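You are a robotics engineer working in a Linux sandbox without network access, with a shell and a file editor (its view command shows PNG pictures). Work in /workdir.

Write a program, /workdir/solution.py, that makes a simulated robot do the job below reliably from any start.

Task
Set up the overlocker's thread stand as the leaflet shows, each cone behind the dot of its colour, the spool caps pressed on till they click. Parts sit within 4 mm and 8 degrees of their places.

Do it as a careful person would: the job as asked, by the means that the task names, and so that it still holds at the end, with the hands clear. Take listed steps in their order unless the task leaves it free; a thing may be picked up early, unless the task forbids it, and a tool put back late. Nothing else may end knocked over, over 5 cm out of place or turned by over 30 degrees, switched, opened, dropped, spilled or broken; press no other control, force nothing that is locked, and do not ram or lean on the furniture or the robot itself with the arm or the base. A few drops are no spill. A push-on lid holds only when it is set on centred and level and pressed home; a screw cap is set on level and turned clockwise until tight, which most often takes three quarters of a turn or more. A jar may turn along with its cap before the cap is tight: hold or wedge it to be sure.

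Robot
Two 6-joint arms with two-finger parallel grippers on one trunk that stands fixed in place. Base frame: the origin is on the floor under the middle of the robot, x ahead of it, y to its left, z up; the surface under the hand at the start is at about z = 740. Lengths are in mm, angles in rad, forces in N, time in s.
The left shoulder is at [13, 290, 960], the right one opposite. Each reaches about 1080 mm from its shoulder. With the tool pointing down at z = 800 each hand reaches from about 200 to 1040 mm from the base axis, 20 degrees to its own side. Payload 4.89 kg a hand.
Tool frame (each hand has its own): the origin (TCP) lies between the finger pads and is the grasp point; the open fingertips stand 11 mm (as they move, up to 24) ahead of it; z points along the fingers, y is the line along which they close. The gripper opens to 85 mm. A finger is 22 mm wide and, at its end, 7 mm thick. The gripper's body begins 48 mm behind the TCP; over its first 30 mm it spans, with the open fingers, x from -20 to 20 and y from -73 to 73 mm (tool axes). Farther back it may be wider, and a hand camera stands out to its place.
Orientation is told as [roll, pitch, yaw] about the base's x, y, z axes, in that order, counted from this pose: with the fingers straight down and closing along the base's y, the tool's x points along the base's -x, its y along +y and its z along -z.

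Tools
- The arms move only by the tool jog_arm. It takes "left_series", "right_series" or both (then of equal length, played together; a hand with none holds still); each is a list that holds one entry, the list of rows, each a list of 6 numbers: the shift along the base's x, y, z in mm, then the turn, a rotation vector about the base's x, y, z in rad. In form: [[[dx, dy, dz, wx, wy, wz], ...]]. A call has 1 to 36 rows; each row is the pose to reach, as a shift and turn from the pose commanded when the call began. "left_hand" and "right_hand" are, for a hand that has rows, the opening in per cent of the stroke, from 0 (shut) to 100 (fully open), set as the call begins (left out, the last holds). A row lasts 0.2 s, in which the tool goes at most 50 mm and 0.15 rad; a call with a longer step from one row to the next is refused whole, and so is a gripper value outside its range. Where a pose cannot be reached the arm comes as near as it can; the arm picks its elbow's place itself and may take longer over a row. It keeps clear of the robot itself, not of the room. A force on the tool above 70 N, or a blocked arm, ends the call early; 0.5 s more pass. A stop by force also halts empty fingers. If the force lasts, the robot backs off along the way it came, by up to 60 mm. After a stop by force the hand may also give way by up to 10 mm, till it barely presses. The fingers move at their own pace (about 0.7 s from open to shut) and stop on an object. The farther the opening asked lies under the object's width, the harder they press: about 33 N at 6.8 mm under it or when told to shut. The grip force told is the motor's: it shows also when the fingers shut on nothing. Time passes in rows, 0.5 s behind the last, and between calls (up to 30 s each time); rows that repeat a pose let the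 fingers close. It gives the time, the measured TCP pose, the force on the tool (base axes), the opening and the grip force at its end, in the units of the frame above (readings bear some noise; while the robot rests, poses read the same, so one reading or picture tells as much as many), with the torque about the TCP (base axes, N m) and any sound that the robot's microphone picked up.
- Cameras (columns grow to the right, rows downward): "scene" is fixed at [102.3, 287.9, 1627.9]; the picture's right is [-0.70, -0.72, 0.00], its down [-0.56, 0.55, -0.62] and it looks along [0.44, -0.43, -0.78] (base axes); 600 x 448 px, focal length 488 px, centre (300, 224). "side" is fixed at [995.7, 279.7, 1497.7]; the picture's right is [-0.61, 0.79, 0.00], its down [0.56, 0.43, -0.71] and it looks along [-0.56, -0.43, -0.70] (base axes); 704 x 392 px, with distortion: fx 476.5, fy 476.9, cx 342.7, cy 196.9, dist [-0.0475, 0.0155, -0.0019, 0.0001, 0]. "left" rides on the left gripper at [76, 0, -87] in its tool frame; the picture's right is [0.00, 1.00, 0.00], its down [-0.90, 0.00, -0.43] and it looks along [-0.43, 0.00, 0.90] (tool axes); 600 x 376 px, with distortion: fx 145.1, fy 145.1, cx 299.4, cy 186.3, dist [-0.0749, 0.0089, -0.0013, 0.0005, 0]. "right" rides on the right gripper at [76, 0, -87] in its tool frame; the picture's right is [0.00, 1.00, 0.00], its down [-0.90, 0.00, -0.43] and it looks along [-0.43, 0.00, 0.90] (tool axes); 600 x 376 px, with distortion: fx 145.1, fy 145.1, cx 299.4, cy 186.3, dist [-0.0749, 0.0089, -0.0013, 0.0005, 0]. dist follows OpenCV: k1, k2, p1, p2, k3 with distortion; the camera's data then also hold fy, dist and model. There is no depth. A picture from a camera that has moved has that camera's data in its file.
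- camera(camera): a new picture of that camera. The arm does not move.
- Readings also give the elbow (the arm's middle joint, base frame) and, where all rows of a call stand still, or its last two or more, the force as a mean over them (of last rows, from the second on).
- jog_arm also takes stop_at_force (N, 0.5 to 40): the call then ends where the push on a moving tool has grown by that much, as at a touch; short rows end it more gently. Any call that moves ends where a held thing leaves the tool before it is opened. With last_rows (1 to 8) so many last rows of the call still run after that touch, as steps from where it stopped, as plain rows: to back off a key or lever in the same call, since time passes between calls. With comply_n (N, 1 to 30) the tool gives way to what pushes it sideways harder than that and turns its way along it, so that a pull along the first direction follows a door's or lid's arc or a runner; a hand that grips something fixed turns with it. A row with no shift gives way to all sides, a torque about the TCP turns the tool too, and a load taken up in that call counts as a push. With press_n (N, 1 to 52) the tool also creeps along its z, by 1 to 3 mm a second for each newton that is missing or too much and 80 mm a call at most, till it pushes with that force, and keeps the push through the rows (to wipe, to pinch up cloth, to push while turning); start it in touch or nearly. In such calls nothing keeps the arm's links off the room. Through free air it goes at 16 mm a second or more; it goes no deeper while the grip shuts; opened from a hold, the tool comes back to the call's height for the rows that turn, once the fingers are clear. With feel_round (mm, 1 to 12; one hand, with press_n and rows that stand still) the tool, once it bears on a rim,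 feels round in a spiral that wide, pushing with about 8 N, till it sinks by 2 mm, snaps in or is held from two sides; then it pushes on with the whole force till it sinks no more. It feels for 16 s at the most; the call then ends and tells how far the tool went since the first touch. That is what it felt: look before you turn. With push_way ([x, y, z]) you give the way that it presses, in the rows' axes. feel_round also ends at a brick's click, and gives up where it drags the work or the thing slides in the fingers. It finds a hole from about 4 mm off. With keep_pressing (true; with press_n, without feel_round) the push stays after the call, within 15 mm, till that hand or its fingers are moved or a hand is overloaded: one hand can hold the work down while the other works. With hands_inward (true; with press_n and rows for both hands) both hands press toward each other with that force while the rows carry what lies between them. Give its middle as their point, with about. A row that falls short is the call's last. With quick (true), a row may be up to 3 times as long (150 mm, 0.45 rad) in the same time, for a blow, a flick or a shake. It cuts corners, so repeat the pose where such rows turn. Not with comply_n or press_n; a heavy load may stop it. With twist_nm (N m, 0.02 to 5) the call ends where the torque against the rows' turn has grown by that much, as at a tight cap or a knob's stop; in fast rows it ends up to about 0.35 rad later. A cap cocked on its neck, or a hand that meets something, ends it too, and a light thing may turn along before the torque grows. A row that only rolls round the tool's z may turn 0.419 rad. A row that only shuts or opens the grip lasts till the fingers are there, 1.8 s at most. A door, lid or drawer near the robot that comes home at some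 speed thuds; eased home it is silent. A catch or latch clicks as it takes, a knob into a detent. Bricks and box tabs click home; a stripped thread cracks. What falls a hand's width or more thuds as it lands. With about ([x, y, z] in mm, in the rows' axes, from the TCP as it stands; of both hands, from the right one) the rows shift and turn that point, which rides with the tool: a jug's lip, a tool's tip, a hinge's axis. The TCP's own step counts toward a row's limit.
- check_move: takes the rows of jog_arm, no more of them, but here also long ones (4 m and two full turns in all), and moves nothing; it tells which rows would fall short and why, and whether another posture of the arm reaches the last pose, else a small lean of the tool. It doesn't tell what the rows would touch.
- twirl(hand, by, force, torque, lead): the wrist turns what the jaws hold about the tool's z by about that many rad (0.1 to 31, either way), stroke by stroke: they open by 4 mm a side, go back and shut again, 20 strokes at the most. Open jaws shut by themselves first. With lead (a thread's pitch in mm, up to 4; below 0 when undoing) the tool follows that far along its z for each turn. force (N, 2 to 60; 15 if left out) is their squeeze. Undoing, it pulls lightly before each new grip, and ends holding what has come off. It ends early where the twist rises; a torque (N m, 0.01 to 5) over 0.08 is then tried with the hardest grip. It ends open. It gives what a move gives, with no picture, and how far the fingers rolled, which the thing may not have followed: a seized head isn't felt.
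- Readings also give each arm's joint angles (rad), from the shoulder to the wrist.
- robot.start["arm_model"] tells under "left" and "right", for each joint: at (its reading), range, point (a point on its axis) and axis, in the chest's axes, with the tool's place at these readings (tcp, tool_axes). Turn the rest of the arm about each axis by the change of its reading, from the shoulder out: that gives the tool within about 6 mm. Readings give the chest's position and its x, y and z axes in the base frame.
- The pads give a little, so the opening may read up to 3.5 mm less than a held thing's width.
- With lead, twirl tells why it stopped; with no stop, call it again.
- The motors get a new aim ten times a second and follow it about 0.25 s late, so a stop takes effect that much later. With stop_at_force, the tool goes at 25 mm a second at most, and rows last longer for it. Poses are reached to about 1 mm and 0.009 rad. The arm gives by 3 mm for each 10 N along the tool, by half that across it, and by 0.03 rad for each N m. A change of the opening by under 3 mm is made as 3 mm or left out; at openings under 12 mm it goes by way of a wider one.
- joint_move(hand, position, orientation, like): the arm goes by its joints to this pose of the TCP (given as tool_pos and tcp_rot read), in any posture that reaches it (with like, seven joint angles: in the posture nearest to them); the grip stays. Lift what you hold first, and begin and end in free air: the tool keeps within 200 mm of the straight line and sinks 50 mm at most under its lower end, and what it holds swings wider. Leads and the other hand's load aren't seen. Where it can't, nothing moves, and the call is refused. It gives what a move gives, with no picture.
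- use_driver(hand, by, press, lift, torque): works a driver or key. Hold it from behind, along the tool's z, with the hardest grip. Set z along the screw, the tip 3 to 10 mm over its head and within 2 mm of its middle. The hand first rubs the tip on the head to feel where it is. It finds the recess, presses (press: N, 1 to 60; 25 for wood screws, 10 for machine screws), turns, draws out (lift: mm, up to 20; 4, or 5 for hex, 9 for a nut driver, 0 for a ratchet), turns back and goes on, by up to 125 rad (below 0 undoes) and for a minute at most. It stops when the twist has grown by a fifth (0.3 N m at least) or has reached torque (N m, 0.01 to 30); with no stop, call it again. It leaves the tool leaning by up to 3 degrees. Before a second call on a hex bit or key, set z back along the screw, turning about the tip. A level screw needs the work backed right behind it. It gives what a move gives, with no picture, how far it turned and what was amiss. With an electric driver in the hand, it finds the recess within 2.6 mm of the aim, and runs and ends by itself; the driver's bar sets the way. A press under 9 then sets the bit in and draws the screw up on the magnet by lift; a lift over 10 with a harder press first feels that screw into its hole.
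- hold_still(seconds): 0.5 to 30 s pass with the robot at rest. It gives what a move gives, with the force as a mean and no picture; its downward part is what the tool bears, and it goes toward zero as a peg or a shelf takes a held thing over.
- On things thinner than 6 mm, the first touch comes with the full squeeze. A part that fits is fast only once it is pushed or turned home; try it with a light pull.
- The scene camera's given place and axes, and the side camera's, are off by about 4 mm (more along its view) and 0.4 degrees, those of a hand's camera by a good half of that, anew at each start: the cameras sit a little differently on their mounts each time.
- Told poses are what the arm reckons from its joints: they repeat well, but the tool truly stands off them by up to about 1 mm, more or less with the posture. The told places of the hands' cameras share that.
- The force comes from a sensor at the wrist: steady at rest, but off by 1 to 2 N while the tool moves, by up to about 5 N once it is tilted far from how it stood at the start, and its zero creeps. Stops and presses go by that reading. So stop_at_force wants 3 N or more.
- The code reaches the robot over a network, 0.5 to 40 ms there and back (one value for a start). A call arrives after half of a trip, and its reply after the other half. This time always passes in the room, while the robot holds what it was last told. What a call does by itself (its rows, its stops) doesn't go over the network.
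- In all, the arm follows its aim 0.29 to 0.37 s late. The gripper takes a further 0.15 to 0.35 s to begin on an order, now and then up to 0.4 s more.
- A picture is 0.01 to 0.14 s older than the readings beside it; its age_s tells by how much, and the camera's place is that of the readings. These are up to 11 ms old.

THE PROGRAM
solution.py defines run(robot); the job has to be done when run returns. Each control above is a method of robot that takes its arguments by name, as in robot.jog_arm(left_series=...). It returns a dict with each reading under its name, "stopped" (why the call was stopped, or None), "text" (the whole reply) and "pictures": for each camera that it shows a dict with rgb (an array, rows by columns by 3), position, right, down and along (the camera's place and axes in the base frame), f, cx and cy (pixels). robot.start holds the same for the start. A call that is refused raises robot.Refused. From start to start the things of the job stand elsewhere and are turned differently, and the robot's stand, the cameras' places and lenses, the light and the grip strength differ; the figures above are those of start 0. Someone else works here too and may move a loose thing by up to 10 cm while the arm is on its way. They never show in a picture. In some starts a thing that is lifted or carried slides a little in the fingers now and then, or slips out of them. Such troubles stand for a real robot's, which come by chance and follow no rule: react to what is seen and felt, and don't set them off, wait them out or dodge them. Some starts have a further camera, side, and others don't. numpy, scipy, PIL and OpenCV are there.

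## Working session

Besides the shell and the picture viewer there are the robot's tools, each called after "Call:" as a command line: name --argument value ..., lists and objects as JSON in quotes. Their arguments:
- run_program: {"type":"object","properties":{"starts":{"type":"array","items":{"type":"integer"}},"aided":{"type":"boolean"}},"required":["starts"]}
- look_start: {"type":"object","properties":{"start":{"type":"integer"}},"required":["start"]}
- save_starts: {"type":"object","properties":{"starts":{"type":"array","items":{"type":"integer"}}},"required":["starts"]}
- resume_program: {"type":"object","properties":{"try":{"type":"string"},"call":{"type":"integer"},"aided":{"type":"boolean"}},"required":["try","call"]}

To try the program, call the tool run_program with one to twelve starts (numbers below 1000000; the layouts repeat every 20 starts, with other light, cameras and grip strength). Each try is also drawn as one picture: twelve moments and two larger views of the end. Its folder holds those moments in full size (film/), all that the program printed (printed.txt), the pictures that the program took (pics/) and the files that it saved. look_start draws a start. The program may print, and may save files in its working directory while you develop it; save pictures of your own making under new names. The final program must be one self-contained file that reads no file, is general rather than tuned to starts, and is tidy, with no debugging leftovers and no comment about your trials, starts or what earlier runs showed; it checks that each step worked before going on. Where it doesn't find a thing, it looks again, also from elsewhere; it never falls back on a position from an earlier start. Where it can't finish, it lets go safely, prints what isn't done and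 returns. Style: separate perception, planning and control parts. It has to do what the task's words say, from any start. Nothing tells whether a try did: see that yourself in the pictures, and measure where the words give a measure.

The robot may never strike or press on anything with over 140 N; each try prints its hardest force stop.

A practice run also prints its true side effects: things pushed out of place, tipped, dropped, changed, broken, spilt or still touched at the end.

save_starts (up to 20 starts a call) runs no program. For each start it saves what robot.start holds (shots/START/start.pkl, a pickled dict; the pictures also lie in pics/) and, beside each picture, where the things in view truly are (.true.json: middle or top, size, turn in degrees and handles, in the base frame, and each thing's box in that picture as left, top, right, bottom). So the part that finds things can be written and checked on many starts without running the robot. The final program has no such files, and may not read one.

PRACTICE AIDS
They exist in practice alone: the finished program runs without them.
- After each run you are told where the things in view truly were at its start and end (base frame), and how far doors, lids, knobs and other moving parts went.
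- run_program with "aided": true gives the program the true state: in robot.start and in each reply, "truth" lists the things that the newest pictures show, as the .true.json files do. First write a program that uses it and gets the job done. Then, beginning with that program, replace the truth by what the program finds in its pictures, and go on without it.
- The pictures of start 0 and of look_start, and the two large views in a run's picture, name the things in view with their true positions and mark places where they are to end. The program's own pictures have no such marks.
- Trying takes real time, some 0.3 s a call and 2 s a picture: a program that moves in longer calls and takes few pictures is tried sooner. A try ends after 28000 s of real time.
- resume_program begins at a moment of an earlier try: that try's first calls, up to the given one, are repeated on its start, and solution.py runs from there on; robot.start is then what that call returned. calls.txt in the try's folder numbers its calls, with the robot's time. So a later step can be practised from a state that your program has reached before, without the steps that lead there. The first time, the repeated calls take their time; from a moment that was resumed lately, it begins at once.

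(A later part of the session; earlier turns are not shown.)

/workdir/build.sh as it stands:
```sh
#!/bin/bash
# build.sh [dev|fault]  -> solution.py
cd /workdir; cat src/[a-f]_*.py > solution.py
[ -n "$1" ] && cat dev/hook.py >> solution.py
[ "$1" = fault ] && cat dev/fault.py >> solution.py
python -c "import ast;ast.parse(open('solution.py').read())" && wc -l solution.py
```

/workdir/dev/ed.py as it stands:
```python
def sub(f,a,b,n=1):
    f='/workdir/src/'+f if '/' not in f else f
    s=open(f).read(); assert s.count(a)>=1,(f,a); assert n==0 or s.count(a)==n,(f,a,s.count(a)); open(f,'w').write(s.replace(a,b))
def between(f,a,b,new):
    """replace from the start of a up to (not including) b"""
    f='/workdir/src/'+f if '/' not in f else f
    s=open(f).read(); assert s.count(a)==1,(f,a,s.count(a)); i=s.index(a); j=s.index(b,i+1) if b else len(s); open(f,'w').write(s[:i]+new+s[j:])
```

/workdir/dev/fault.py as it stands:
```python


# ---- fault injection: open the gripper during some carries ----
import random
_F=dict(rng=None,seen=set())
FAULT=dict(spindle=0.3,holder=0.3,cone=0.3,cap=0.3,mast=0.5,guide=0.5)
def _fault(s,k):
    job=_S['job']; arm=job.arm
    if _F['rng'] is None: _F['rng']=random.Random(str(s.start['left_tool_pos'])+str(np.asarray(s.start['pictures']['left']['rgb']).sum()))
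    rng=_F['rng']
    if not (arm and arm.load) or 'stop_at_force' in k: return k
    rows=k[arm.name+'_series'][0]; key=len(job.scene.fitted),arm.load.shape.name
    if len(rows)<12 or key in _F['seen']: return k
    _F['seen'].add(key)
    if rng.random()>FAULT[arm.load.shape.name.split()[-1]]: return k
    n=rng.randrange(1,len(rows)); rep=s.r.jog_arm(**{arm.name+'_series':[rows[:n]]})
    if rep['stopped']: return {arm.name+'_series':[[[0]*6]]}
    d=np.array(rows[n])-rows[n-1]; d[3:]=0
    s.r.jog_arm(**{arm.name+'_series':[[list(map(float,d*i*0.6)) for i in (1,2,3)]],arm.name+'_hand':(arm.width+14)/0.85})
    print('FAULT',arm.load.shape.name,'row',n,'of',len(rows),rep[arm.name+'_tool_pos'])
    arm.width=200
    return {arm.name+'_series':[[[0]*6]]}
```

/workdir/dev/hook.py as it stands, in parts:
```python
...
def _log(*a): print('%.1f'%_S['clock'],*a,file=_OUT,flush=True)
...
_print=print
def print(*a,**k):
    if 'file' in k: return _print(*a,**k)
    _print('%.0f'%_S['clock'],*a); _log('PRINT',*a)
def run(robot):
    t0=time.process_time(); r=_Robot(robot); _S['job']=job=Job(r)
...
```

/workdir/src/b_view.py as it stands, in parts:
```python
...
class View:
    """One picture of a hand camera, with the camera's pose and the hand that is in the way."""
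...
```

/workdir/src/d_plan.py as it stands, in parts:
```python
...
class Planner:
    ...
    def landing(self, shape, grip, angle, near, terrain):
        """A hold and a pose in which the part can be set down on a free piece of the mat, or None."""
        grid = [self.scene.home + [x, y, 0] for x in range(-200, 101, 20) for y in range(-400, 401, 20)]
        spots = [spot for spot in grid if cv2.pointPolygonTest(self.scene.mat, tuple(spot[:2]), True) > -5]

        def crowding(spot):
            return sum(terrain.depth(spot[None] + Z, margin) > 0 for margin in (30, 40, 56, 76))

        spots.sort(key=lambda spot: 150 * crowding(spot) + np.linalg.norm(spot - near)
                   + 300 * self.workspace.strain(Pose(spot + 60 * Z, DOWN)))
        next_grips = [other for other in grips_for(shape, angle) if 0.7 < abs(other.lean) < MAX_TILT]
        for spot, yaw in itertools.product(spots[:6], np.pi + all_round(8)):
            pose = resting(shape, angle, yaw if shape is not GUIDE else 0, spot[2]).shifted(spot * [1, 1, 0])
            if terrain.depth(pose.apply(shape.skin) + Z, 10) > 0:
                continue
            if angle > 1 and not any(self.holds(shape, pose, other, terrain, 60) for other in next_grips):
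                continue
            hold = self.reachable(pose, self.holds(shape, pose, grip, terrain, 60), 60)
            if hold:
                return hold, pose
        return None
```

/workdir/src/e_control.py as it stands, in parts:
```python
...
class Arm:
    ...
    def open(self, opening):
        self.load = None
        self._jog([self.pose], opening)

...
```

```bash
cd /workdir; python - <<'EOF'
exec(open('dev/ed.py').read())
sub('d_plan.py','''        grid = [self.scene.home + [x, y, 0] for x in range(-200, 101, 20) for y in range(-400, 401, 20)]
''','''        middle = np.r_[self.scene.home[:2], self.scene.level]
        grid = [middle + [x, y, 0] for x in range(-200, 101, 20) for y in range(-400, 401, 20)]
''')
sub('/workdir/dev/hook.py',"    _print('%.0f'%_S['clock'],*a); _log('PRINT',*a)","    _log('PRINT',*a)\n    if str(a[0]).startswith(('done','Not done')): _print(*a)")
EOF
cat > dev/lg.sh <<'EOF'
#!/bin/bash
# lg.sh run t0 t1 [width] : condensed log
awk -v a=$2 -v b=$3 '$1>=a && $1<=b' /workdir/runs/$1/log.txt | grep -v "   pic\|jog.*\] gap [0-9.]* $\|changed by as much\|follow_base True\|attempt .*True\|^[0-9.]* locate\|^[0-9.]* pick \[\|slide_home\|  ! " | sed 's/ cpu[0-9.]*//; s/  */ /g; s/\[ /[/g; s/ mm along the base//; s/, \[View[^]]*\], [0-9.]*//' | cut -c1-${4:-230}
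EOF
chmod +x dev/lg.sh; ./build.sh fault
```

```text
1853 solution.py
```

Call:
run_program --starts '[3,4]' --aided true

```text
start 3: the program ran to its end; ended at 35 s after 20 calls; force stops 0; side effects: none; picture: runs/013_start3/film.png
truly, at the start (base frame, mm): thread stand base middle [495.0, -40.0, 761.0], turned -90.0 degrees; spindle middle [545.0, 325.0, 797.0], turned -90.0 degrees; cone holder middle [290.0, -307.0, 762.0], turned -179.0 degrees; overlocker cone middle [345.0, 170.0, 782.0], turned -90.0 degrees; spindle middle [545.0, 280.0, 797.0], turned -90.0 degrees; cone holder middle [549.0, -389.0, 762.0], turned -147.0 degrees; overlocker cone middle [470.0, 249.0, 782.0], turned -5.0 degrees; spindle middle [545.0, 235.0, 797.0], turned -90.0 degrees; cone holder middle [368.0, -247.0, 762.0], turned -12.0 degrees; overlocker cone middle [445.0, 160.0, 782.0], turned -90.0 degrees; spindle middle [545.0, 190.0, 797.0], turned -90.0 degrees; cone holder middle [396.0, -399.0, 762.0], turned -123.0 degrees; overlocker cone middle [330.0, 243.0, 782.0], turned 18.0 degrees; square mast middle [545.0, 145.0, 824.0], turned -90.0 degrees; thread guide middle [364.0, 19.0, 759.0], turned -90.0 degrees; spool cap middle [500.0, -240.0, 760.0], turned -90.0 degrees
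truly, at the end (base frame, mm): thread stand base middle [495.0, -40.0, 761.0], turned -90.0 degrees; spindle middle [545.0, 325.0, 797.0], turned -90.0 degrees; cone holder middle [290.0, -307.0, 762.0], turned -179.0 degrees; overlocker cone middle [345.0, 170.0, 782.0], turned -90.0 degrees; spindle middle [545.0, 280.0, 797.0], turned -90.0 degrees; cone holder middle [549.0, -389.0, 762.0], turned -147.0 degrees; overlocker cone middle [470.0, 249.0, 782.0], turned -5.0 degrees; spindle middle [545.0, 235.0, 797.0], turned -90.0 degrees; cone holder middle [368.0, -247.0, 762.0], turned -12.0 degrees; overlocker cone middle [445.0, 160.0, 782.0], turned -90.0 degrees; spindle middle [545.0, 190.0, 797.0], turned -90.0 degrees; cone holder middle [396.0, -399.0, 762.0], turned -123.0 degrees; overlocker cone middle [330.0, 243.0, 782.0], turned 18.0 degrees; square mast middle [545.0, 145.0, 824.0], turned -90.0 degrees; thread guide middle [364.0, 19.0, 759.0], turned -90.0 degrees; spool cap middle [500.0, -240.0, 760.0], turned -90.0 degrees
Not done: the whole stand, because the base was not found
done 0/18 clock 35 cpu 7 calls 20 pics 10 taps {}

start 4: the program ran to its end; ended at 3567 s after 1959 calls; force stops 0; side effects: none; picture: runs/013_start4/film.png
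truly, at the start (base frame, mm): thread stand base middle [495.0, -40.0, 761.0], turned -90.0 degrees; spindle middle [545.0, 325.0, 797.0], turned -90.0 degrees; cone holder middle [279.0, -253.0, 761.0], turned -57.0 degrees; overlocker cone middle [345.0, 170.0, 782.0], turned -90.0 degrees; spindle middle [545.0, 280.0, 797.0], turned -90.0 degrees; cone holder middle [376.0, -328.0, 762.0], turned -38.0 degrees; overlocker cone middle [464.0, 250.0, 782.0], turned 115.0 degrees; spindle middle [545.0, 235.0, 797.0], turned -90.0 degrees; cone holder middle [377.0, -254.0, 762.0], turned 159.0 degrees; overlocker cone middle [445.0, 160.0, 782.0], turned -90.0 degrees; spindle middle [545.0, 190.0, 797.0], turned -90.0 degrees; cone holder middle [485.0, -380.0, 762.0], turned -125.0 degrees; overlocker cone middle [330.0, 252.0, 782.0], turned -169.0 degrees; square mast middle [545.0, 145.0, 824.0], turned -90.0 degrees; thread guide middle [383.0, -33.0, 759.0], turned -98.0 degrees; spool cap middle [500.0, -240.0, 760.0], turned -90.0 degrees
truly, at the end (base frame, mm): thread stand base middle [499.0, -39.0, 761.0], turned -92.0 degrees; spindle middle [488.0, -134.0, 803.0], turned -92.0 degrees; cone holder middle [463.0, -94.0, 786.0], turned -120.0 degrees; overlocker cone middle [351.0, 138.0, 782.0], turned -103.0 degrees; spindle middle [490.0, -71.0, 803.0], turned -92.0 degrees; cone holder middle [422.0, -79.0, 762.0], turned -23.0 degrees; overlocker cone middle [460.0, 250.0, 782.0], turned 114.0 degrees; spindle middle [492.0, -6.0, 803.0], turned -92.0 degrees; cone holder middle [490.0, -70.0, 786.0], turned -175.0 degrees; overlocker cone middle [451.0, 157.0, 769.0], turned 91.0 degrees; spindle middle [495.0, 57.0, 803.0], turned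 -80.0 degrees; cone holder middle [494.0, 58.0, 786.0], turned -113.0 degrees; overlocker cone middle [330.0, 252.0, 782.0], turned -170.0 degrees; square mast middle [493.0, 214.0, 754.0], turned -10.0 degrees; thread guide middle [382.0, -33.0, 759.0], turned -98.0 degrees; spool cap middle [500.0, -240.0, 760.0], turned -90.0 degrees
Not done: cone holder at +32 mm along the base
Not done: cone holder at -96 mm along the base
Not done: blue cone at -96 mm along the base
Not done: red cone at -32 mm along the base
Not done: green cone at +32 mm along the base
Not done: yellow cone at +96 mm along the base
Not done: spool cap at +96 mm along the base
Not done: spool cap at +32 mm along the base
Not done: spool cap at -32 mm along the base
Not done: spool cap at -96 mm along the base
Not done: mast at +0 mm along the base
Not done: thread guide at +0 mm along the base
done 6/18 clock 3567 cpu 593 calls 1945 pics 555 taps {'yellow cone': 1}
```

```bash
cd /workdir && ls && wc -l src/*.py && cat build.sh
```

```text
build.sh
dev
pics
runs
shots
solution.py
src
start0
summ.py
  368 src/a_geometry.py
  334 src/b_view.py
  220 src/c_scene.py
  238 src/d_plan.py
  127 src/e_control.py
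  469 src/f_job.py
 1756 total
#!/bin/bash
# build.sh [dev|fault]  -> solution.py
cd /workdir; cat src/[a-f]_*.py > solution.py
[ -n "$1" ] && cat dev/hook.py >> solution.py
[ "$1" = fault ] && cat dev/fault.py >> solution.py
python -c "import ast;ast.parse(open('solution.py').read())" && wc -l solution.py
```

```bash
cd /workdir && cat src/a_geometry.py src/b_view.py
```

```text
"""Sets up an overlocker's thread stand with a two-armed robot.

The order is the leaflet's: spindles, cone holders, cones, spool caps, mast, thread guide.
Lengths are in mm, angles in rad, forces in N.

  Geometry    poses and the shapes of the parts and of the hand
  Perception  finds the shapes in the hand cameras' pictures and measures their poses
  Planning    chooses grips and paths
  Control     moves the arms, by sight and by touch
  Job         the steps of the leaflet, their checks and the ways out of mishaps
"""
import contextlib
import copy
import functools
import itertools
import re
from dataclasses import dataclass

import cv2
import numpy as np
from scipy.ndimage import maximum_filter1d
from scipy.spatial.transform import Rotation

# ======================================================================================
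# Geometry
# ======================================================================================

X, Y, Z = np.eye(3)


def unit(v):
    return v / np.maximum(np.linalg.norm(v, axis=-1, keepdims=True), 1e-9)


def turn(vector):
    return Rotation.from_rotvec(vector).as_matrix()


def turn_between(a, b):
    """The shortest turn that takes the direction a to the direction b."""
    axis = np.cross(a, b)
    if np.linalg.norm(axis) < 1e-6:
        axis = np.cross(a, X if abs(a[0]) < 0.9 else Y)
    return turn(unit(axis) * angle_between(a, b))


def angle_between(a, b):
    return float(np.arccos(np.clip(a @ b, -1, 1)))


def wrap(angle):
    return (angle + np.pi) % (2 * np.pi) - np.pi


class Pose:
    """A position p and a rotation matrix R."""

    def __init__(self, p=(0, 0, 0), R=np.eye(3)):
        self.p = np.array(p, float)
        self.R = np.array(R, float)

    def __mul__(self, other):
        return Pose(self.apply(other.p), self.R @ other.R)

    def apply(self, points):
        return np.asarray(points) @ self.R.T + self.p

    def local(self, points):
        return (np.asarray(points) - self.p) @ self.R

    def inverse(self):
        return Pose(-self.p @ self.R, self.R.T)

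    def shifted(self, shift):
        return Pose(self.p + shift, self.R)

    def at_height(self, z):
        return Pose([self.p[0], self.p[1], z], self.R)

    def turn_to(self, other):
        return Rotation.from_matrix(other.R @ self.R.T).as_rotvec()

    def toward(self, other, share):
        return Pose(self.p + share * (other.p - self.p), turn(share * self.turn_to(other)) @ self.R)

    @property
    def axis(self):
        return self.R[:, 2]

    @property
    def yaw(self):
        return float(np.arctan2(self.R[1, 0], self.R[0, 0]))


def line(a, b, step):
    """Evenly spread points between a and b, and the direction at each."""
    a, b = np.asarray(a, float), np.asarray(b, float)
    count = max(1, round(np.linalg.norm(b - a) / step))
    shares = (np.arange(count) + 0.5) / count
    return a + shares[:, None] * (b - a), np.tile(unit(b - a), (count, 1))


def ring(radius, height, count):
    """Evenly spread points on a circle round the z axis, and the direction at each."""
    angles = np.arange(count) * 2 * np.pi / count
    cos, sin = np.cos(angles), np.sin(angles)
    return (np.c_[radius * cos, radius * sin, np.full(count, height)],
            np.c_[-sin, cos, np.zeros(count)])


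def stacked(pieces):
    """Joins a list of equally built tuples of arrays into one such tuple."""
    return tuple(np.concatenate(column) for column in zip(*pieces))


class Lathe:
    """A solid turned round the z axis.

    The profile runs outward along the bottom, up the outside and back in, as rows of
    (radius, height, whether that corner shows as an edge, material up to the next corner).
    """
    CELL = 0.2

    def __init__(self, profile):
        self.corners = np.array([row[:2] for row in profile], float)
        self.materials = [row[3] for row in profile]
        self.rings = [(*ring(r, h, int(12 + 1.5 * r)), sharp) for r, h, sharp, _ in profile]
        radius, height = self.corners.max(0)
        self.low, self.high = np.array([-radius, -radius, 0]), np.array([radius, radius, height])
        section = np.zeros((int(height / self.CELL) + 12, int(radius / self.CELL) + 12), np.uint8)
        cv2.fillPoly(section, [np.round(self.corners / self.CELL + [0, 5]).astype(np.int32)], 1)
        self.section = cv2.erode(section, np.ones((5, 5), np.uint8)) > 0

    def faces(self):
        for a, b, material in zip(self.corners, np.roll(self.corners, -1, 0), self.materials):
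            yield a, b, unit(np.array([b[1] - a[1], a[0] - b[0]])), material

    def contains(self, points):
        rows, columns = self.section.shape
        column = (np.hypot(points[..., 0], points[..., 1]) / self.CELL + 0.5).astype(int)
        row = (points[..., 2] / self.CELL + 5.5).astype(int)
        return self.section[np.clip(row, 0, rows - 1), np.minimum(column, columns - 1)]

    def edges(self, eye):
        found, faces = [], list(self.faces())
        for (points, ways, sharp), *sides in zip(self.rings, faces[-1:] + faces, faces):
            outward = np.cross(ways, Z)
            facing = [((out * outward + up * Z) * (eye - points)).sum(1) > 0 for _, _, (out, up), _ in sides]
            shows = sharp | ((facing[0] != facing[1]) & (np.hypot(*points[0, :2]) > 6))
            found.append((points[shows], ways[shows]))
        distance, bearing = np.hypot(eye[0], eye[1]), np.arctan2(eye[1], eye[0])
        for (r0, h0), (r1, h1), (out, up), _ in faces:
            if out < 0.3 or abs(h1 - h0) < 4:
                continue
            cos = (out * r0 - up * (eye[2] - h0)) / (out * distance + 1e-9)
            if abs(cos) < 1:
                for angle in bearing + np.arccos(cos) * np.array([-1, 1]):
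                    way = np.array([np.cos(angle), np.sin(angle), 0])
                    found.append(line(r0 * way + h0 * Z, r1 * way + h1 * Z, 3))
        return stacked(found)

    def patches(self):
        for a, b, (out, up), material in self.faces():
            if material:
                for radius, height in line(a, b, 12)[0]:
                    points = ring(radius, height, 10)[0]
                    normals = out * unit(points * [1, 1, 0]) + up * Z
                    yield points, normals, np.full(len(points), material)


class Block:
    """A box along the axes."""

    def __init__(self, low, high, material=None, step=7):
        self.low, self.high = np.minimum(low, high) * 1.0, np.maximum(low, high) * 1.0
        self.material = material
        self.corners = np.array(list(itertools.product(*zip(self.low, self.high))))
        self.creases = stacked([line(a, b, min(step, np.linalg.norm(b - a) / 2))
                                for a, b in itertools.combinations(self.corners, 2)
                                if np.count_nonzero(a != b) == 1])

    def contains(self, points, margin=-0.3):
        return np.all((points > self.low - margin) & (points < self.high + margin), axis=-1)

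    def edges(self, eye):
        return self.creases

    def patches(self):
        if not self.material:
            return
        for axis, side in itertools.product(range(3), (-1, 1)):
            ticks = [line([a], [b], 25)[0][:, 0] for a, b in zip(self.low, self.high)]
            ticks[axis] = [self.high[axis] if side > 0 else self.low[axis]]
            points = np.array(list(itertools.product(*ticks)))
            yield (points, np.tile(side * np.eye(3)[axis], (len(points), 1)),
                   np.full(len(points), self.material))


class Mark:
    """A round or square outline without bulk that faces up: a dot, a hole's mouth, an eye."""

    def __init__(self, middle, radius, material=None, square=False):
        self.low = self.high = np.array(middle, float)
        self.material = material
        if square:
            corners = radius * np.array([X + Y, Y - X, -X - Y, X - Y])
            points, ways = stacked([line(a, b, 3) for a, b in zip(corners, np.roll(corners, 1, 0))])
        else:
            points, ways = ring(radius, 0, 12)
        self.creases = points + middle, ways

    def contains(self, points):
        return np.zeros(points.shape[:-1], bool)

    def edges(self, eye):
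        return self.creases

    def patches(self):
        if self.material:
            points = self.low + 0.7 * (self.creases[0][::2] - self.low)
            yield points, np.tile(Z, (len(points), 1)), np.full(len(points), self.material)


class Shape:
    """The form of a thing. Its origin is the middle of its foot as it stands upright."""

    def __init__(self, name, solids, handling=None, step=3.0):
        self.name, self.solids, self.handling = name, solids, handling
        self.round = isinstance(solids[0], Lathe)
        self.low = np.min([solid.low for solid in solids], axis=0)
        self.high = np.max([solid.high for solid in solids], axis=0)
        self.height = self.high[2]
        self.middle = self.height / 2 * Z
        patches = [patch for solid in solids for patch in solid.patches()]
        self.patches = stacked(patches) if patches else None
        self.skin = self._skin(step)
        self.bulk = np.concatenate([self.skin * [share, share, 1] for share in
                                    ((1, 0.65, 0.3) if self.round and self.high[0] > 10 else (1,))])
        self.radius = np.linalg.norm(self.skin - self.middle, axis=1).max()

    def contains(self, points):
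        inside = np.zeros(points.shape[:-1], bool)
        near = np.all((points > self.low) & (points < self.high), axis=-1)
        inside[near] = np.any([solid.contains(points[near]) for solid in self.solids], axis=0)
        return inside

    def encloses(self, points):
        """Which points lie within the shape's box or, of a round one, its cylinder."""
        inside = np.all((points > self.low - 1) & (points < self.high + 1), axis=-1)
        if self.round:
            inside &= np.hypot(points[:, 0], points[:, 1]) < self.high[0] + 1
        return inside

    def edges(self, eye):
        """Points on the edges and outlines that an eye there may see, with their directions."""
        return stacked([solid.edges(eye) for solid in self.solids])

    def _skin(self, step):
        """Points spread over the surface."""
        points = []
        for solid in self.solids:
            if isinstance(solid, Lathe):
                for a, b, _, _ in solid.faces():
                    points += [ring(r, h, int(2 * r) + 1)[0] for r, h in [a, *line(a, b, step)[0]]]
            elif isinstance(solid, Block):
                ticks = [np.linspace(a, b, int((b - a) / step) + 2)
                         for a, b in zip(solid.low, solid.high)]
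                grid = np.stack(np.meshgrid(*ticks), -1).reshape(-1, 3)
                points.append(grid[~solid.contains(grid)])
            else:
                points.append(solid.creases[0])
        return np.concatenate(points)


@dataclass(frozen=True)
class Handling:
    """How a part is held, and how it behaves when it is let go."""
    lowest: float           # from above, the fingers come down to this height over its foot
    width: float            # what lies between the pads then
    waist: float            # from the side or from below it is held at this height
    girth: float            # what lies between the pads then
    spare: float            # the jaws open this much wider
    rests: tuple = ()       # the angles from upright at which it can lie
    rights: tuple = ()      # the angles from which it settles upright on the table
    symmetry: int = 24      # so many spins about its axis leave it the same
    sides: tuple = (0,)     # the different ways in which the jaws may close across it


COLOURS = ("blue", "red", "green", "yellow")
SLOTS = (-96, -32, 32, 96)  # the places along the base's y; the dots lie toward its -x
SPINDLE_X, DOT_X, MAST_X = -8, -42, 36
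BASE_HEIGHT, HOLE_DEPTH, MAT_THICKNESS = 24, 18, 9
RACK_HOLES = (-90, -45, 0, 45, 90)


def base_shape(dots=("coloured",) * 4):
    return Shape("base", [
        Block((-52, -135, 0), (52, 135, BASE_HEIGHT), "white"),
        Mark((MAST_X, 0, BASE_HEIGHT), 5.3, square=True),
        *[Mark((SPINDLE_X, y, BASE_HEIGHT), 5.4) for y in SLOTS],
        *[Mark((DOT_X, y, BASE_HEIGHT), 6.5, dot) for y, dot in zip(SLOTS, dots)]])


def cone_shape(colour):
    return Shape(colour + " cone", [Lathe([
        (19, 0, True, "pale"), (22.6, 0, True, None), (22.6, 3, True, None), (18.5, 3, False, None),
        (19.9, 5, True, None), (20.5, 8, False, colour), (19, 56, False, colour),
        (14.6, 61, True, None), (15, 66, True, "pale"), (11.5, 66, True, None)])],
        Handling(34, 39.5, 33, 40.5, 22, rests=(1.64, np.pi), rights=(0, 0.2)))


RACK = Shape("rack", [Block((-18, -108, 0), (18, 108, 16), "metal"),
                      *[Mark((0, y, 16), 5.5) for y in RACK_HOLES]])
SPINDLE = Shape("spindle", [Lathe([
    (0, 0, False, "metal"), (5, 0, True, "metal"), (5, 84, True, "dark"), (5, 96, True, "dark"),
    (0, 96, False, None)])],
    Handling(57, 10, 48, 10, 17, rests=(np.pi / 2,)))
HOLDER = Shape("cone holder", [Lathe([
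    (5.3, 0, True, "grey"), (22, 0, True, None), (22, 4, True, "grey"), (10.8, 4, True, "grey"),
    (10.8, 17, False, "grey"), (8.5, 26, True, None), (5.3, 26, True, None)])],
    Handling(7, 21.6, 2, 44, 22, rests=(2.12, np.pi), rights=(0, 0.3, 0.6)))
CONES = {colour: cone_shape(colour) for colour in COLOURS}
CAP = Shape("spool cap", [Lathe([
    (5.2, 0, False, "dark"), (7, 0, False, "dark"), (13.5, 8, False, None), (16, 8.3, False, None),
    (16, 9.3, True, "dark"), (9.5, 9.3, True, "dark"), (9.2, 22, True, "dark"), (0, 22, False, None),
    (0, 14, False, None), (5.2, 14, False, None)])],
    Handling(11.5, 20, 8.5, 32, 22, rests=(0.77, 2.03, np.pi), rights=(0, 0.2)))
MAST = Shape("mast", [Block((-5, -5, 0), (5, 5, 150), "metal", step=4)],
             Handling(112, 10, 75, 10, 17, rests=(np.pi / 2,), symmetry=4))
GUIDE = Shape("thread guide", [
    Block((-11, -11, 0), (11, 11, 20), "white", step=4), Block((-6, -104, 0), (6, 104, 12), "white"),
    *[Mark((SPINDLE_X - MAST_X, y, 4), 5.5, "coloured") for y in SLOTS]],
    Handling(3, 22, 10, 22, 24, rights=(0,), symmetry=1, sides=(-np.pi / 2, np.pi / 2)))

DOWN = np.diag([-1.0, 1.0, -1.0])   # the tool's axes: fingers down, closing along the base's y
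CAMERA = np.array([76.0, 0, -87])   # in the tool frame


def fingertip_depth(gap):
    """How far the fingertips stand ahead of the TCP; they swing on links 57 mm long."""
    return 24 - 57 + np.sqrt(57 ** 2 - (gap / 2 - 5.4) ** 2)


def hand_blocks(gap):
    """The fingers, their links and the palm, in the tool frame."""
    tip, half = fingertip_depth(gap), gap / 2
    blocks = [((-20, -40, -50), (20, 40, -85))]
    for side in (-1, 1):
        blocks += [((-11, side * half, tip), (11, side * (half + 7.5), tip - 8)),
                   ((-11, side * half, tip - 7), (11, side * (half + 14), tip - 40)),
                   ((-20, side * (half - 1), tip - 38), (20, side * (half + 20), -80)),
                   ((-14, side * (half + 10), tip - 40), (14, side * (half + 36), tip - 60)),
< truncated lines 353-419 >
...), (other, self)))


def white_of(rgb):
    """The colour of white things: the less reddish half of the picture's bright pixels."""
    pixels = rgb[::4, ::4].reshape(-1, 3) + 1
    pixels = pixels[pixels.max(1) <= max(250, np.percentile(pixels.max(1), 50))]
    pixels = pixels[pixels.sum(1) >= np.percentile(pixels.sum(1), 65)]
    warmth = pixels[:, 0] / pixels[:, 2]
    return np.median(pixels[warmth <= np.median(warmth)], axis=0)


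def sample(image, pixels):
    """The image's values at an array of (column, row) places; zero outside of it."""
    flat = pixels.reshape(-1, 2).astype(np.float32)
    padded = np.pad(flat, ((0, 1000 - len(flat) % 1000), (0, 0))).reshape(-1, 1000, 2)
    values = cv2.remap(image, padded, None, cv2.INTER_LINEAR)
    return values.reshape(-1, *image.shape[2:])[:len(flat)].reshape(pixels.shape[:-1] + image.shape[2:])


class View:
    """One picture of a hand camera, with the camera's pose and the hand that is in the way."""

    def __init__(self, picture, tool, gap, mount=Pose()):
        axes = np.array([picture["right"], picture["down"], picture["along"]], float).T
        self.told = Pose(picture["position"], Rotation.from_matrix(axes).as_matrix())
        self.camera = self.told * mount
        self.tool, self.hand = tool, hand_blocks(gap)
        self.focal = np.float32([picture["f"], picture.get("fy", picture["f"])])
        self.middle = np.float32([picture["cx"], picture["cy"]])
        self.distortion = [float(k) for k in picture.get("dist", np.zeros(5))]
        rgb = np.asarray(picture["rgb"], np.float32)
        self.image = rgb / white_of(rgb)
        self._prepare_edges()
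        self._prepare_materials()
        self._prepare_clear_area()

    def _prepare_edges(self):
        """Maps the colour gradient, and its doubled direction faded out where it is weak."""
        smooth = cv2.GaussianBlur(self.image, (0, 0), 0.6)
        dx = cv2.Scharr(smooth, cv2.CV_32F, 1, 0) / 32
        dy = cv2.Scharr(smooth, cv2.CV_32F, 0, 1) / 32
        self.gradient = dx, dy
        self.level = smooth.mean(2) + 0.1
        xx, yy, xy = ((a * b).sum(2) / self.level ** 2 for a, b in ((dx, dx), (dy, dy), (dx, dy)))
        self.noise = 0.03 + float(np.median(np.sqrt(xx + yy)))
        self.direction = np.dstack([xx - yy, 2 * xy]) / (xx + yy + self.noise ** 2)[..., None]

    def _prepare_materials(self):
        smooth = cv2.GaussianBlur(self.image, (0, 0), 0.8)
        logs = np.log(smooth + 0.03)
        features = np.dstack([smooth.mean(2), logs[..., 0] - logs[..., 1], logs[..., 2] - logs[..., 1]])
        self.maps = {name: cv2.inRange(features, *np.transpose(ranges)) / np.float32(255)
                     for name, ranges in MATERIALS.items()}
        self.maps["coloured"] = sum(self.maps[colour] for colour in COLOURS).clip(0, 1)
        self.maps["edge"] = np.linalg.norm(self.direction, axis=2) ** 2

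    def _prepare_clear_area(self):
        self.clear = np.zeros(self.level.shape, np.float32)
        self.clear[3:-3, 3:-3] = 1
        self.framed = self.clear.copy()
        for block in self.hand:
            pixels = self.project(self.tool.apply(np.r_[block.corners, block.creases[0]]))
            cv2.fillConvexPoly(self.clear, cv2.convexHull(pixels.round().astype(np.int32)), 0)
        self.clear = cv2.erode(self.clear, np.ones((5, 5), np.uint8))

    def without(self, things):
        """The same view with the edges of those things rubbed out."""
        kept = np.ones(self.level.shape, np.float32)
        for thing in things:
            points, normals = self.outline(thing, [other for other in things if other is not thing])
            pixels, along = self.project(points), 3 * normals[:, ::-1] * [-1, 1]
            cv2.polylines(kept, np.stack([pixels - along, pixels + along], 1).round().astype(np.int32), False, 0, 2)
        view = copy.copy(self)
        view.direction = self.direction * kept[..., None]
        view.maps = {**self.maps, "edge": self.maps["edge"] * kept}
        return view

    def project(self, points):
        inside = self.camera.local(points).astype(np.float32)
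        depth = np.maximum(inside[..., 2], 1)
        x, y = inside[..., 0] / depth, inside[..., 1] / depth
        k1, k2, p1, p2, k3 = self.distortion
        r2 = np.minimum(x * x + y * y, 9)
        radial = 1 + r2 * (k1 + r2 * (k2 + r2 * k3))
        return np.stack([x * radial + 2 * p1 * x * y + p2 * (r2 + 2 * x * x),
                         y * radial + 2 * p2 * x * y + p1 * (r2 + 2 * y * y)],
                        -1) * self.focal + self.middle

    def sees(self, points, things):
        """Which points are in the picture and hidden neither by the hand nor by the things."""
        pixels = self.project(points)
        seen = sample(self.framed, pixels) > 0.99
        rays = self.camera.p - points
        lengths = np.linalg.norm(rays, axis=1, keepdims=True)
        rays = rays / lengths
        beside_hand = sample(self.clear, pixels) > 0.99
        beyond_hand = self.tool.local(points)[:, 2] > 30
        seen &= beside_hand | ~beyond_hand
        steps = np.r_[1:30:1.5, 30:210:3.0]
        trails = points[:, None] + np.minimum(steps, lengths - 30)[..., None] * rays[:, None]
        for thing in things:
            passing = np.linalg.norm(np.cross(thing.centre - points, rays), axis=1)
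            test = seen & (passing < thing.shape.radius)
            if test.any():
                seen[test] = ~thing.shape.contains(thing.pose.local(trails[test])).any(1)
        test = seen & ~beside_hand
        for block in self.hand if test.any() else ():
            seen[test] &= ~block.contains(self.tool.local(trails[test]), margin=1.0).any(1)
        return seen

    def outline(self, thing, others):
        """The thing's visible edge points, and the edges' normals there in the picture."""
        points, ways = thing.shape.edges(thing.pose.local(self.camera.p))
        points, ways = thing.pose.apply(points), ways @ thing.pose.R.T
        seen = self.sees(points, [thing, *others])
        points, ways = points[seen], ways[seen]
        along = unit(self.project(points + ways) - self.project(points - ways))
        return points, along[:, ::-1] * [-1, 1]

    def faces(self, thing, others):
        """Points on the thing's visible faces, and their materials."""
        points, normals, materials = thing.shape.patches
        points, normals = thing.pose.apply(points), normals @ thing.pose.R.T
        seen = (unit(self.camera.p - points) * normals).sum(1) > 0.25
        seen[seen] = self.sees(points[seen], [thing, *others])
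        return points[seen], materials[seen]

    def match(self, points, normals, reach):
        """How far along each normal the picture's edge lies, in pixels, and how distinct it is."""
        offsets = np.arange(-reach - 0.25, reach + 0.3, 0.25)
        pixels = self.project(points)[:, None] + offsets[:, None] * normals[:, None]
        across = sum(sample(d, pixels) * normals[:, None, i, None] for i, d in enumerate(self.gradient))
        strength = np.linalg.norm(across, axis=2)
        strength = cv2.GaussianBlur(strength, (5, 1), 1.5) / sample(self.level, pixels).mean(1)[:, None]
        before, here, after = strength[:, :-2], strength[:, 1:-1], strength[:, 2:]
        merit = (here >= before) * (here > after) * np.sqrt(here) * np.exp(-(offsets[1:-1] / reach) ** 2)
        best = np.arange(len(points)), merit.argmax(1)
        bend = np.minimum(before[best] - 2 * here[best] + after[best], -1e-9)
        found = offsets[1:-1][best[1]] + 0.25 * np.clip((before - after)[best] / (2 * bend), -1, 1)
        return found, (merit[best] > 0) * here[best] ** 2 / (here[best] ** 2 + (2 * self.noise) ** 2)

    def slopes(self, points, normals):
        """How many pixels along its normal each point moves per mm along the base's axes."""
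        moves = self.project(points[:, None] + np.eye(3)) - self.project(points[:, None] - np.eye(3))
        return (moves * normals[:, None]).sum(2) / 2


def rate(thing, views, others=(), shifts=np.zeros((1, 3))):
    """How well the pictures show the thing, from 0 to 1, for each of some small shifts of it."""
    edges, colours = [], {}
    for view in views:
        points, normals = view.outline(thing, others)
        doubled = np.c_[normals[:, 0] ** 2 - normals[:, 1] ** 2, 2 * normals.prod(1)]
        edges.append((sample(view.direction, view.project(shifts[:, None] + points)) * doubled).sum(2))
        points, materials = view.faces(thing, others)
        for name in set(materials):
            pixels = view.project(shifts[:, None] + points[materials == name])
            colours.setdefault(name, []).append(sample(view.maps[name], pixels))
    edges = np.hstack(edges)
    if edges.shape[1] < 15 or not colours:
        return np.zeros(len(shifts))
    shares = [(np.hstack(hits).sum(1) + 0.5) / (np.hstack(hits).shape[1] + 1) for hits in colours.values()]
    return edges.mean(1).clip(0) * np.prod(shares, axis=0) ** (0.5 / len(shares))


def robust_step(slopes, misses, weights, state, spread):
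    """The least-squares change of the state that edge misses ask for, outliers set aside.

    The state is the deviation from what was expected, the spread that expectation's sigma.
    """
    step, scale = np.zeros(len(state)), 2.0
    for _ in range(5):
        trust = weights / (1 + ((misses - slopes @ step) / scale) ** 2) ** 2
        stiffness = slopes.T @ (trust[:, None] * slopes) + np.diag(spread ** -2.0)
        step = np.linalg.solve(stiffness, slopes.T @ (trust * misses) - state / spread ** 2)
        scale = max(0.7, 0.6 * scale)
    return step


def nudged(pose, change, pivot, axes):
    """The pose shifted and turned about the pivot by six numbers that count along the axes."""
    rotation = turn(axes @ change[3:])
    return Pose(pivot + rotation @ (pose.p - pivot) + axes @ change[:3], rotation @ pose.R)


def lever_slopes(slopes, points, pivot, axes):
    return np.c_[slopes @ axes, np.cross(points - pivot, slopes) @ axes]


def refine(thing, views, spread, others=(), axes=np.eye(3), pivot=None, reaches=(4, 3, 2, 1.5, 1.5)):
    """The thing with its edges laid on the pictures' edges.

    The spread tells how freely it may shift along the axes and turn about them.
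    """
    pivot = thing.centre if pivot is None else pivot
    state, fitted = np.zeros(6), thing
    for reach in reaches:
        rows = []
        for view in views:
            points, normals = view.outline(fitted, others)
            if len(points):
                slopes = lever_slopes(view.slopes(points, normals), points, pivot + axes @ state[:3], axes)
                rows.append((slopes, *view.match(points, normals, reach)))
        if not rows:
            break
        state += robust_step(*stacked(rows), state, np.array(spread, float))
        fitted = Thing(thing.shape, nudged(thing.pose, state, pivot, axes))
    return Thing(thing.shape, fitted.pose, float(rate(fitted, views, others)[0]))


def calibrate(base, views):
    """Fits the base and the camera's mount to views from several sides; gives both."""
    spread = np.array([10, 10, 10, 0.004, 0.004, 0.1, 2, 2, 2, 0.004, 0.004, 0.004])
    state, fitted, mount = np.zeros(12), base, Pose()
    for reach in (5, 4, 3, 2, 1.5, 1.5, 1.5):
        rows = []
        for view in views:
            view.camera = view.told * mount
            points, normals = view.outline(fitted, ())
            slopes = view.slopes(points, normals)
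            rows.append((np.c_[lever_slopes(slopes, points, fitted.centre, np.eye(3)),
                               -lever_slopes(slopes, points, view.camera.p, view.camera.R)],
                         *view.match(points, normals, reach)))
        state += robust_step(*stacked(rows), state, spread)
        fitted = Thing(base.shape, nudged(base.pose, state[:6], base.centre, np.eye(3)))
        mount = Pose(state[6:9], turn(state[9:]))
    fitted.score = min(float(rate(fitted, [view])[0]) for view in views)
    return fitted, mount


def probes_of(shape, stance):
    """Points of the shape that show from above in that stance, by the map they should show on."""
    eye = stance.local(stance.apply(shape.middle) + [20, 30, 500])
    points, normals, materials = shape.patches
    upper = normals @ stance.R[2] > 0.3
    groups = {name: points[upper & (materials == name)] for name in set(materials[upper])}
    groups["edge"] = shape.edges(eye)[0]
    probes = {}
    for name, points in groups.items():
        trails = points[:, None] + np.arange(1, 40, 2.0)[:, None] * unit(eye - points)[:, None]
        points = points[~shape.contains(trails).any(1)]
        if len(points):
            probes[name] = stance.apply(points[::1 + len(points) // 30])
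    return probes


def likely_poses(shape, views, stances, middle, reach, step, count):
    """A quick sweep over a grid for the places where colours and edges suggest the shape."""
    border = int(2 * shape.radius / step) + 2
    columns, rows = (np.broadcast_to(reach, 2) / step).astype(int)
    xs = middle[0] + step * np.arange(-columns - border, columns + border + 1)
    ys = middle[1] + step * np.arange(-rows - border, rows + border + 1)

    @functools.lru_cache(maxsize=None)
    def layer(name, height):
        points = np.stack(np.meshgrid(xs, ys, [height], indexing="ij"), -1)[:, :, 0]
        shown = sum(sample(np.dstack([view.maps[name] * view.clear, view.clear]), view.project(points))
                    for view in views)
        return (shown[..., 0] + 0.03) / (shown[..., 1] + 0.1)

    found = []
    for stance in stances:
        promise = 1.0
        for name, points in probes_of(shape, stance).items():
            cells = np.round(points / step).astype(int) + [border, border, 0]
            promise = promise * sum(layer(name, k * step)[i:i + 2 * columns + 1, j:j + 2 * rows + 1]
                                    for i, j, k in cells) / len(cells)
        peaks = np.argwhere(promise >= cv2.dilate(promise, np.ones((7, 7))))
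        for i, j in peaks[np.argsort(-promise[tuple(peaks.T)])[:count]]:
            found.append((promise[i, j], stance.shifted([xs[i + border], ys[j + border], 0])))
    return [pose for _, pose in sorted(found, key=lambda entry: -entry[0])[:count]]


def search(shape, views, stances, middle, reach, others=(), step=3.0, count=100):
    """Rough matches of the shape in any of the stances within reach of the middle, best first."""
    shifts = np.array(list(itertools.product(*[step * np.arange(-2, 2.1, 2 / 3)] * 2, [0])))
    found = []
    for pose in likely_poses(shape, views, stances, middle, reach, step, count):
        thing = Thing(shape, pose)
        if not any(thing.overlaps(other) for other in others):
            scores = rate(thing, views, others, shifts)
            found.append(Thing(shape, pose.shifted(shifts[scores.argmax()]), scores.max()))
    return sorted(found, key=lambda thing: -thing.score)
```

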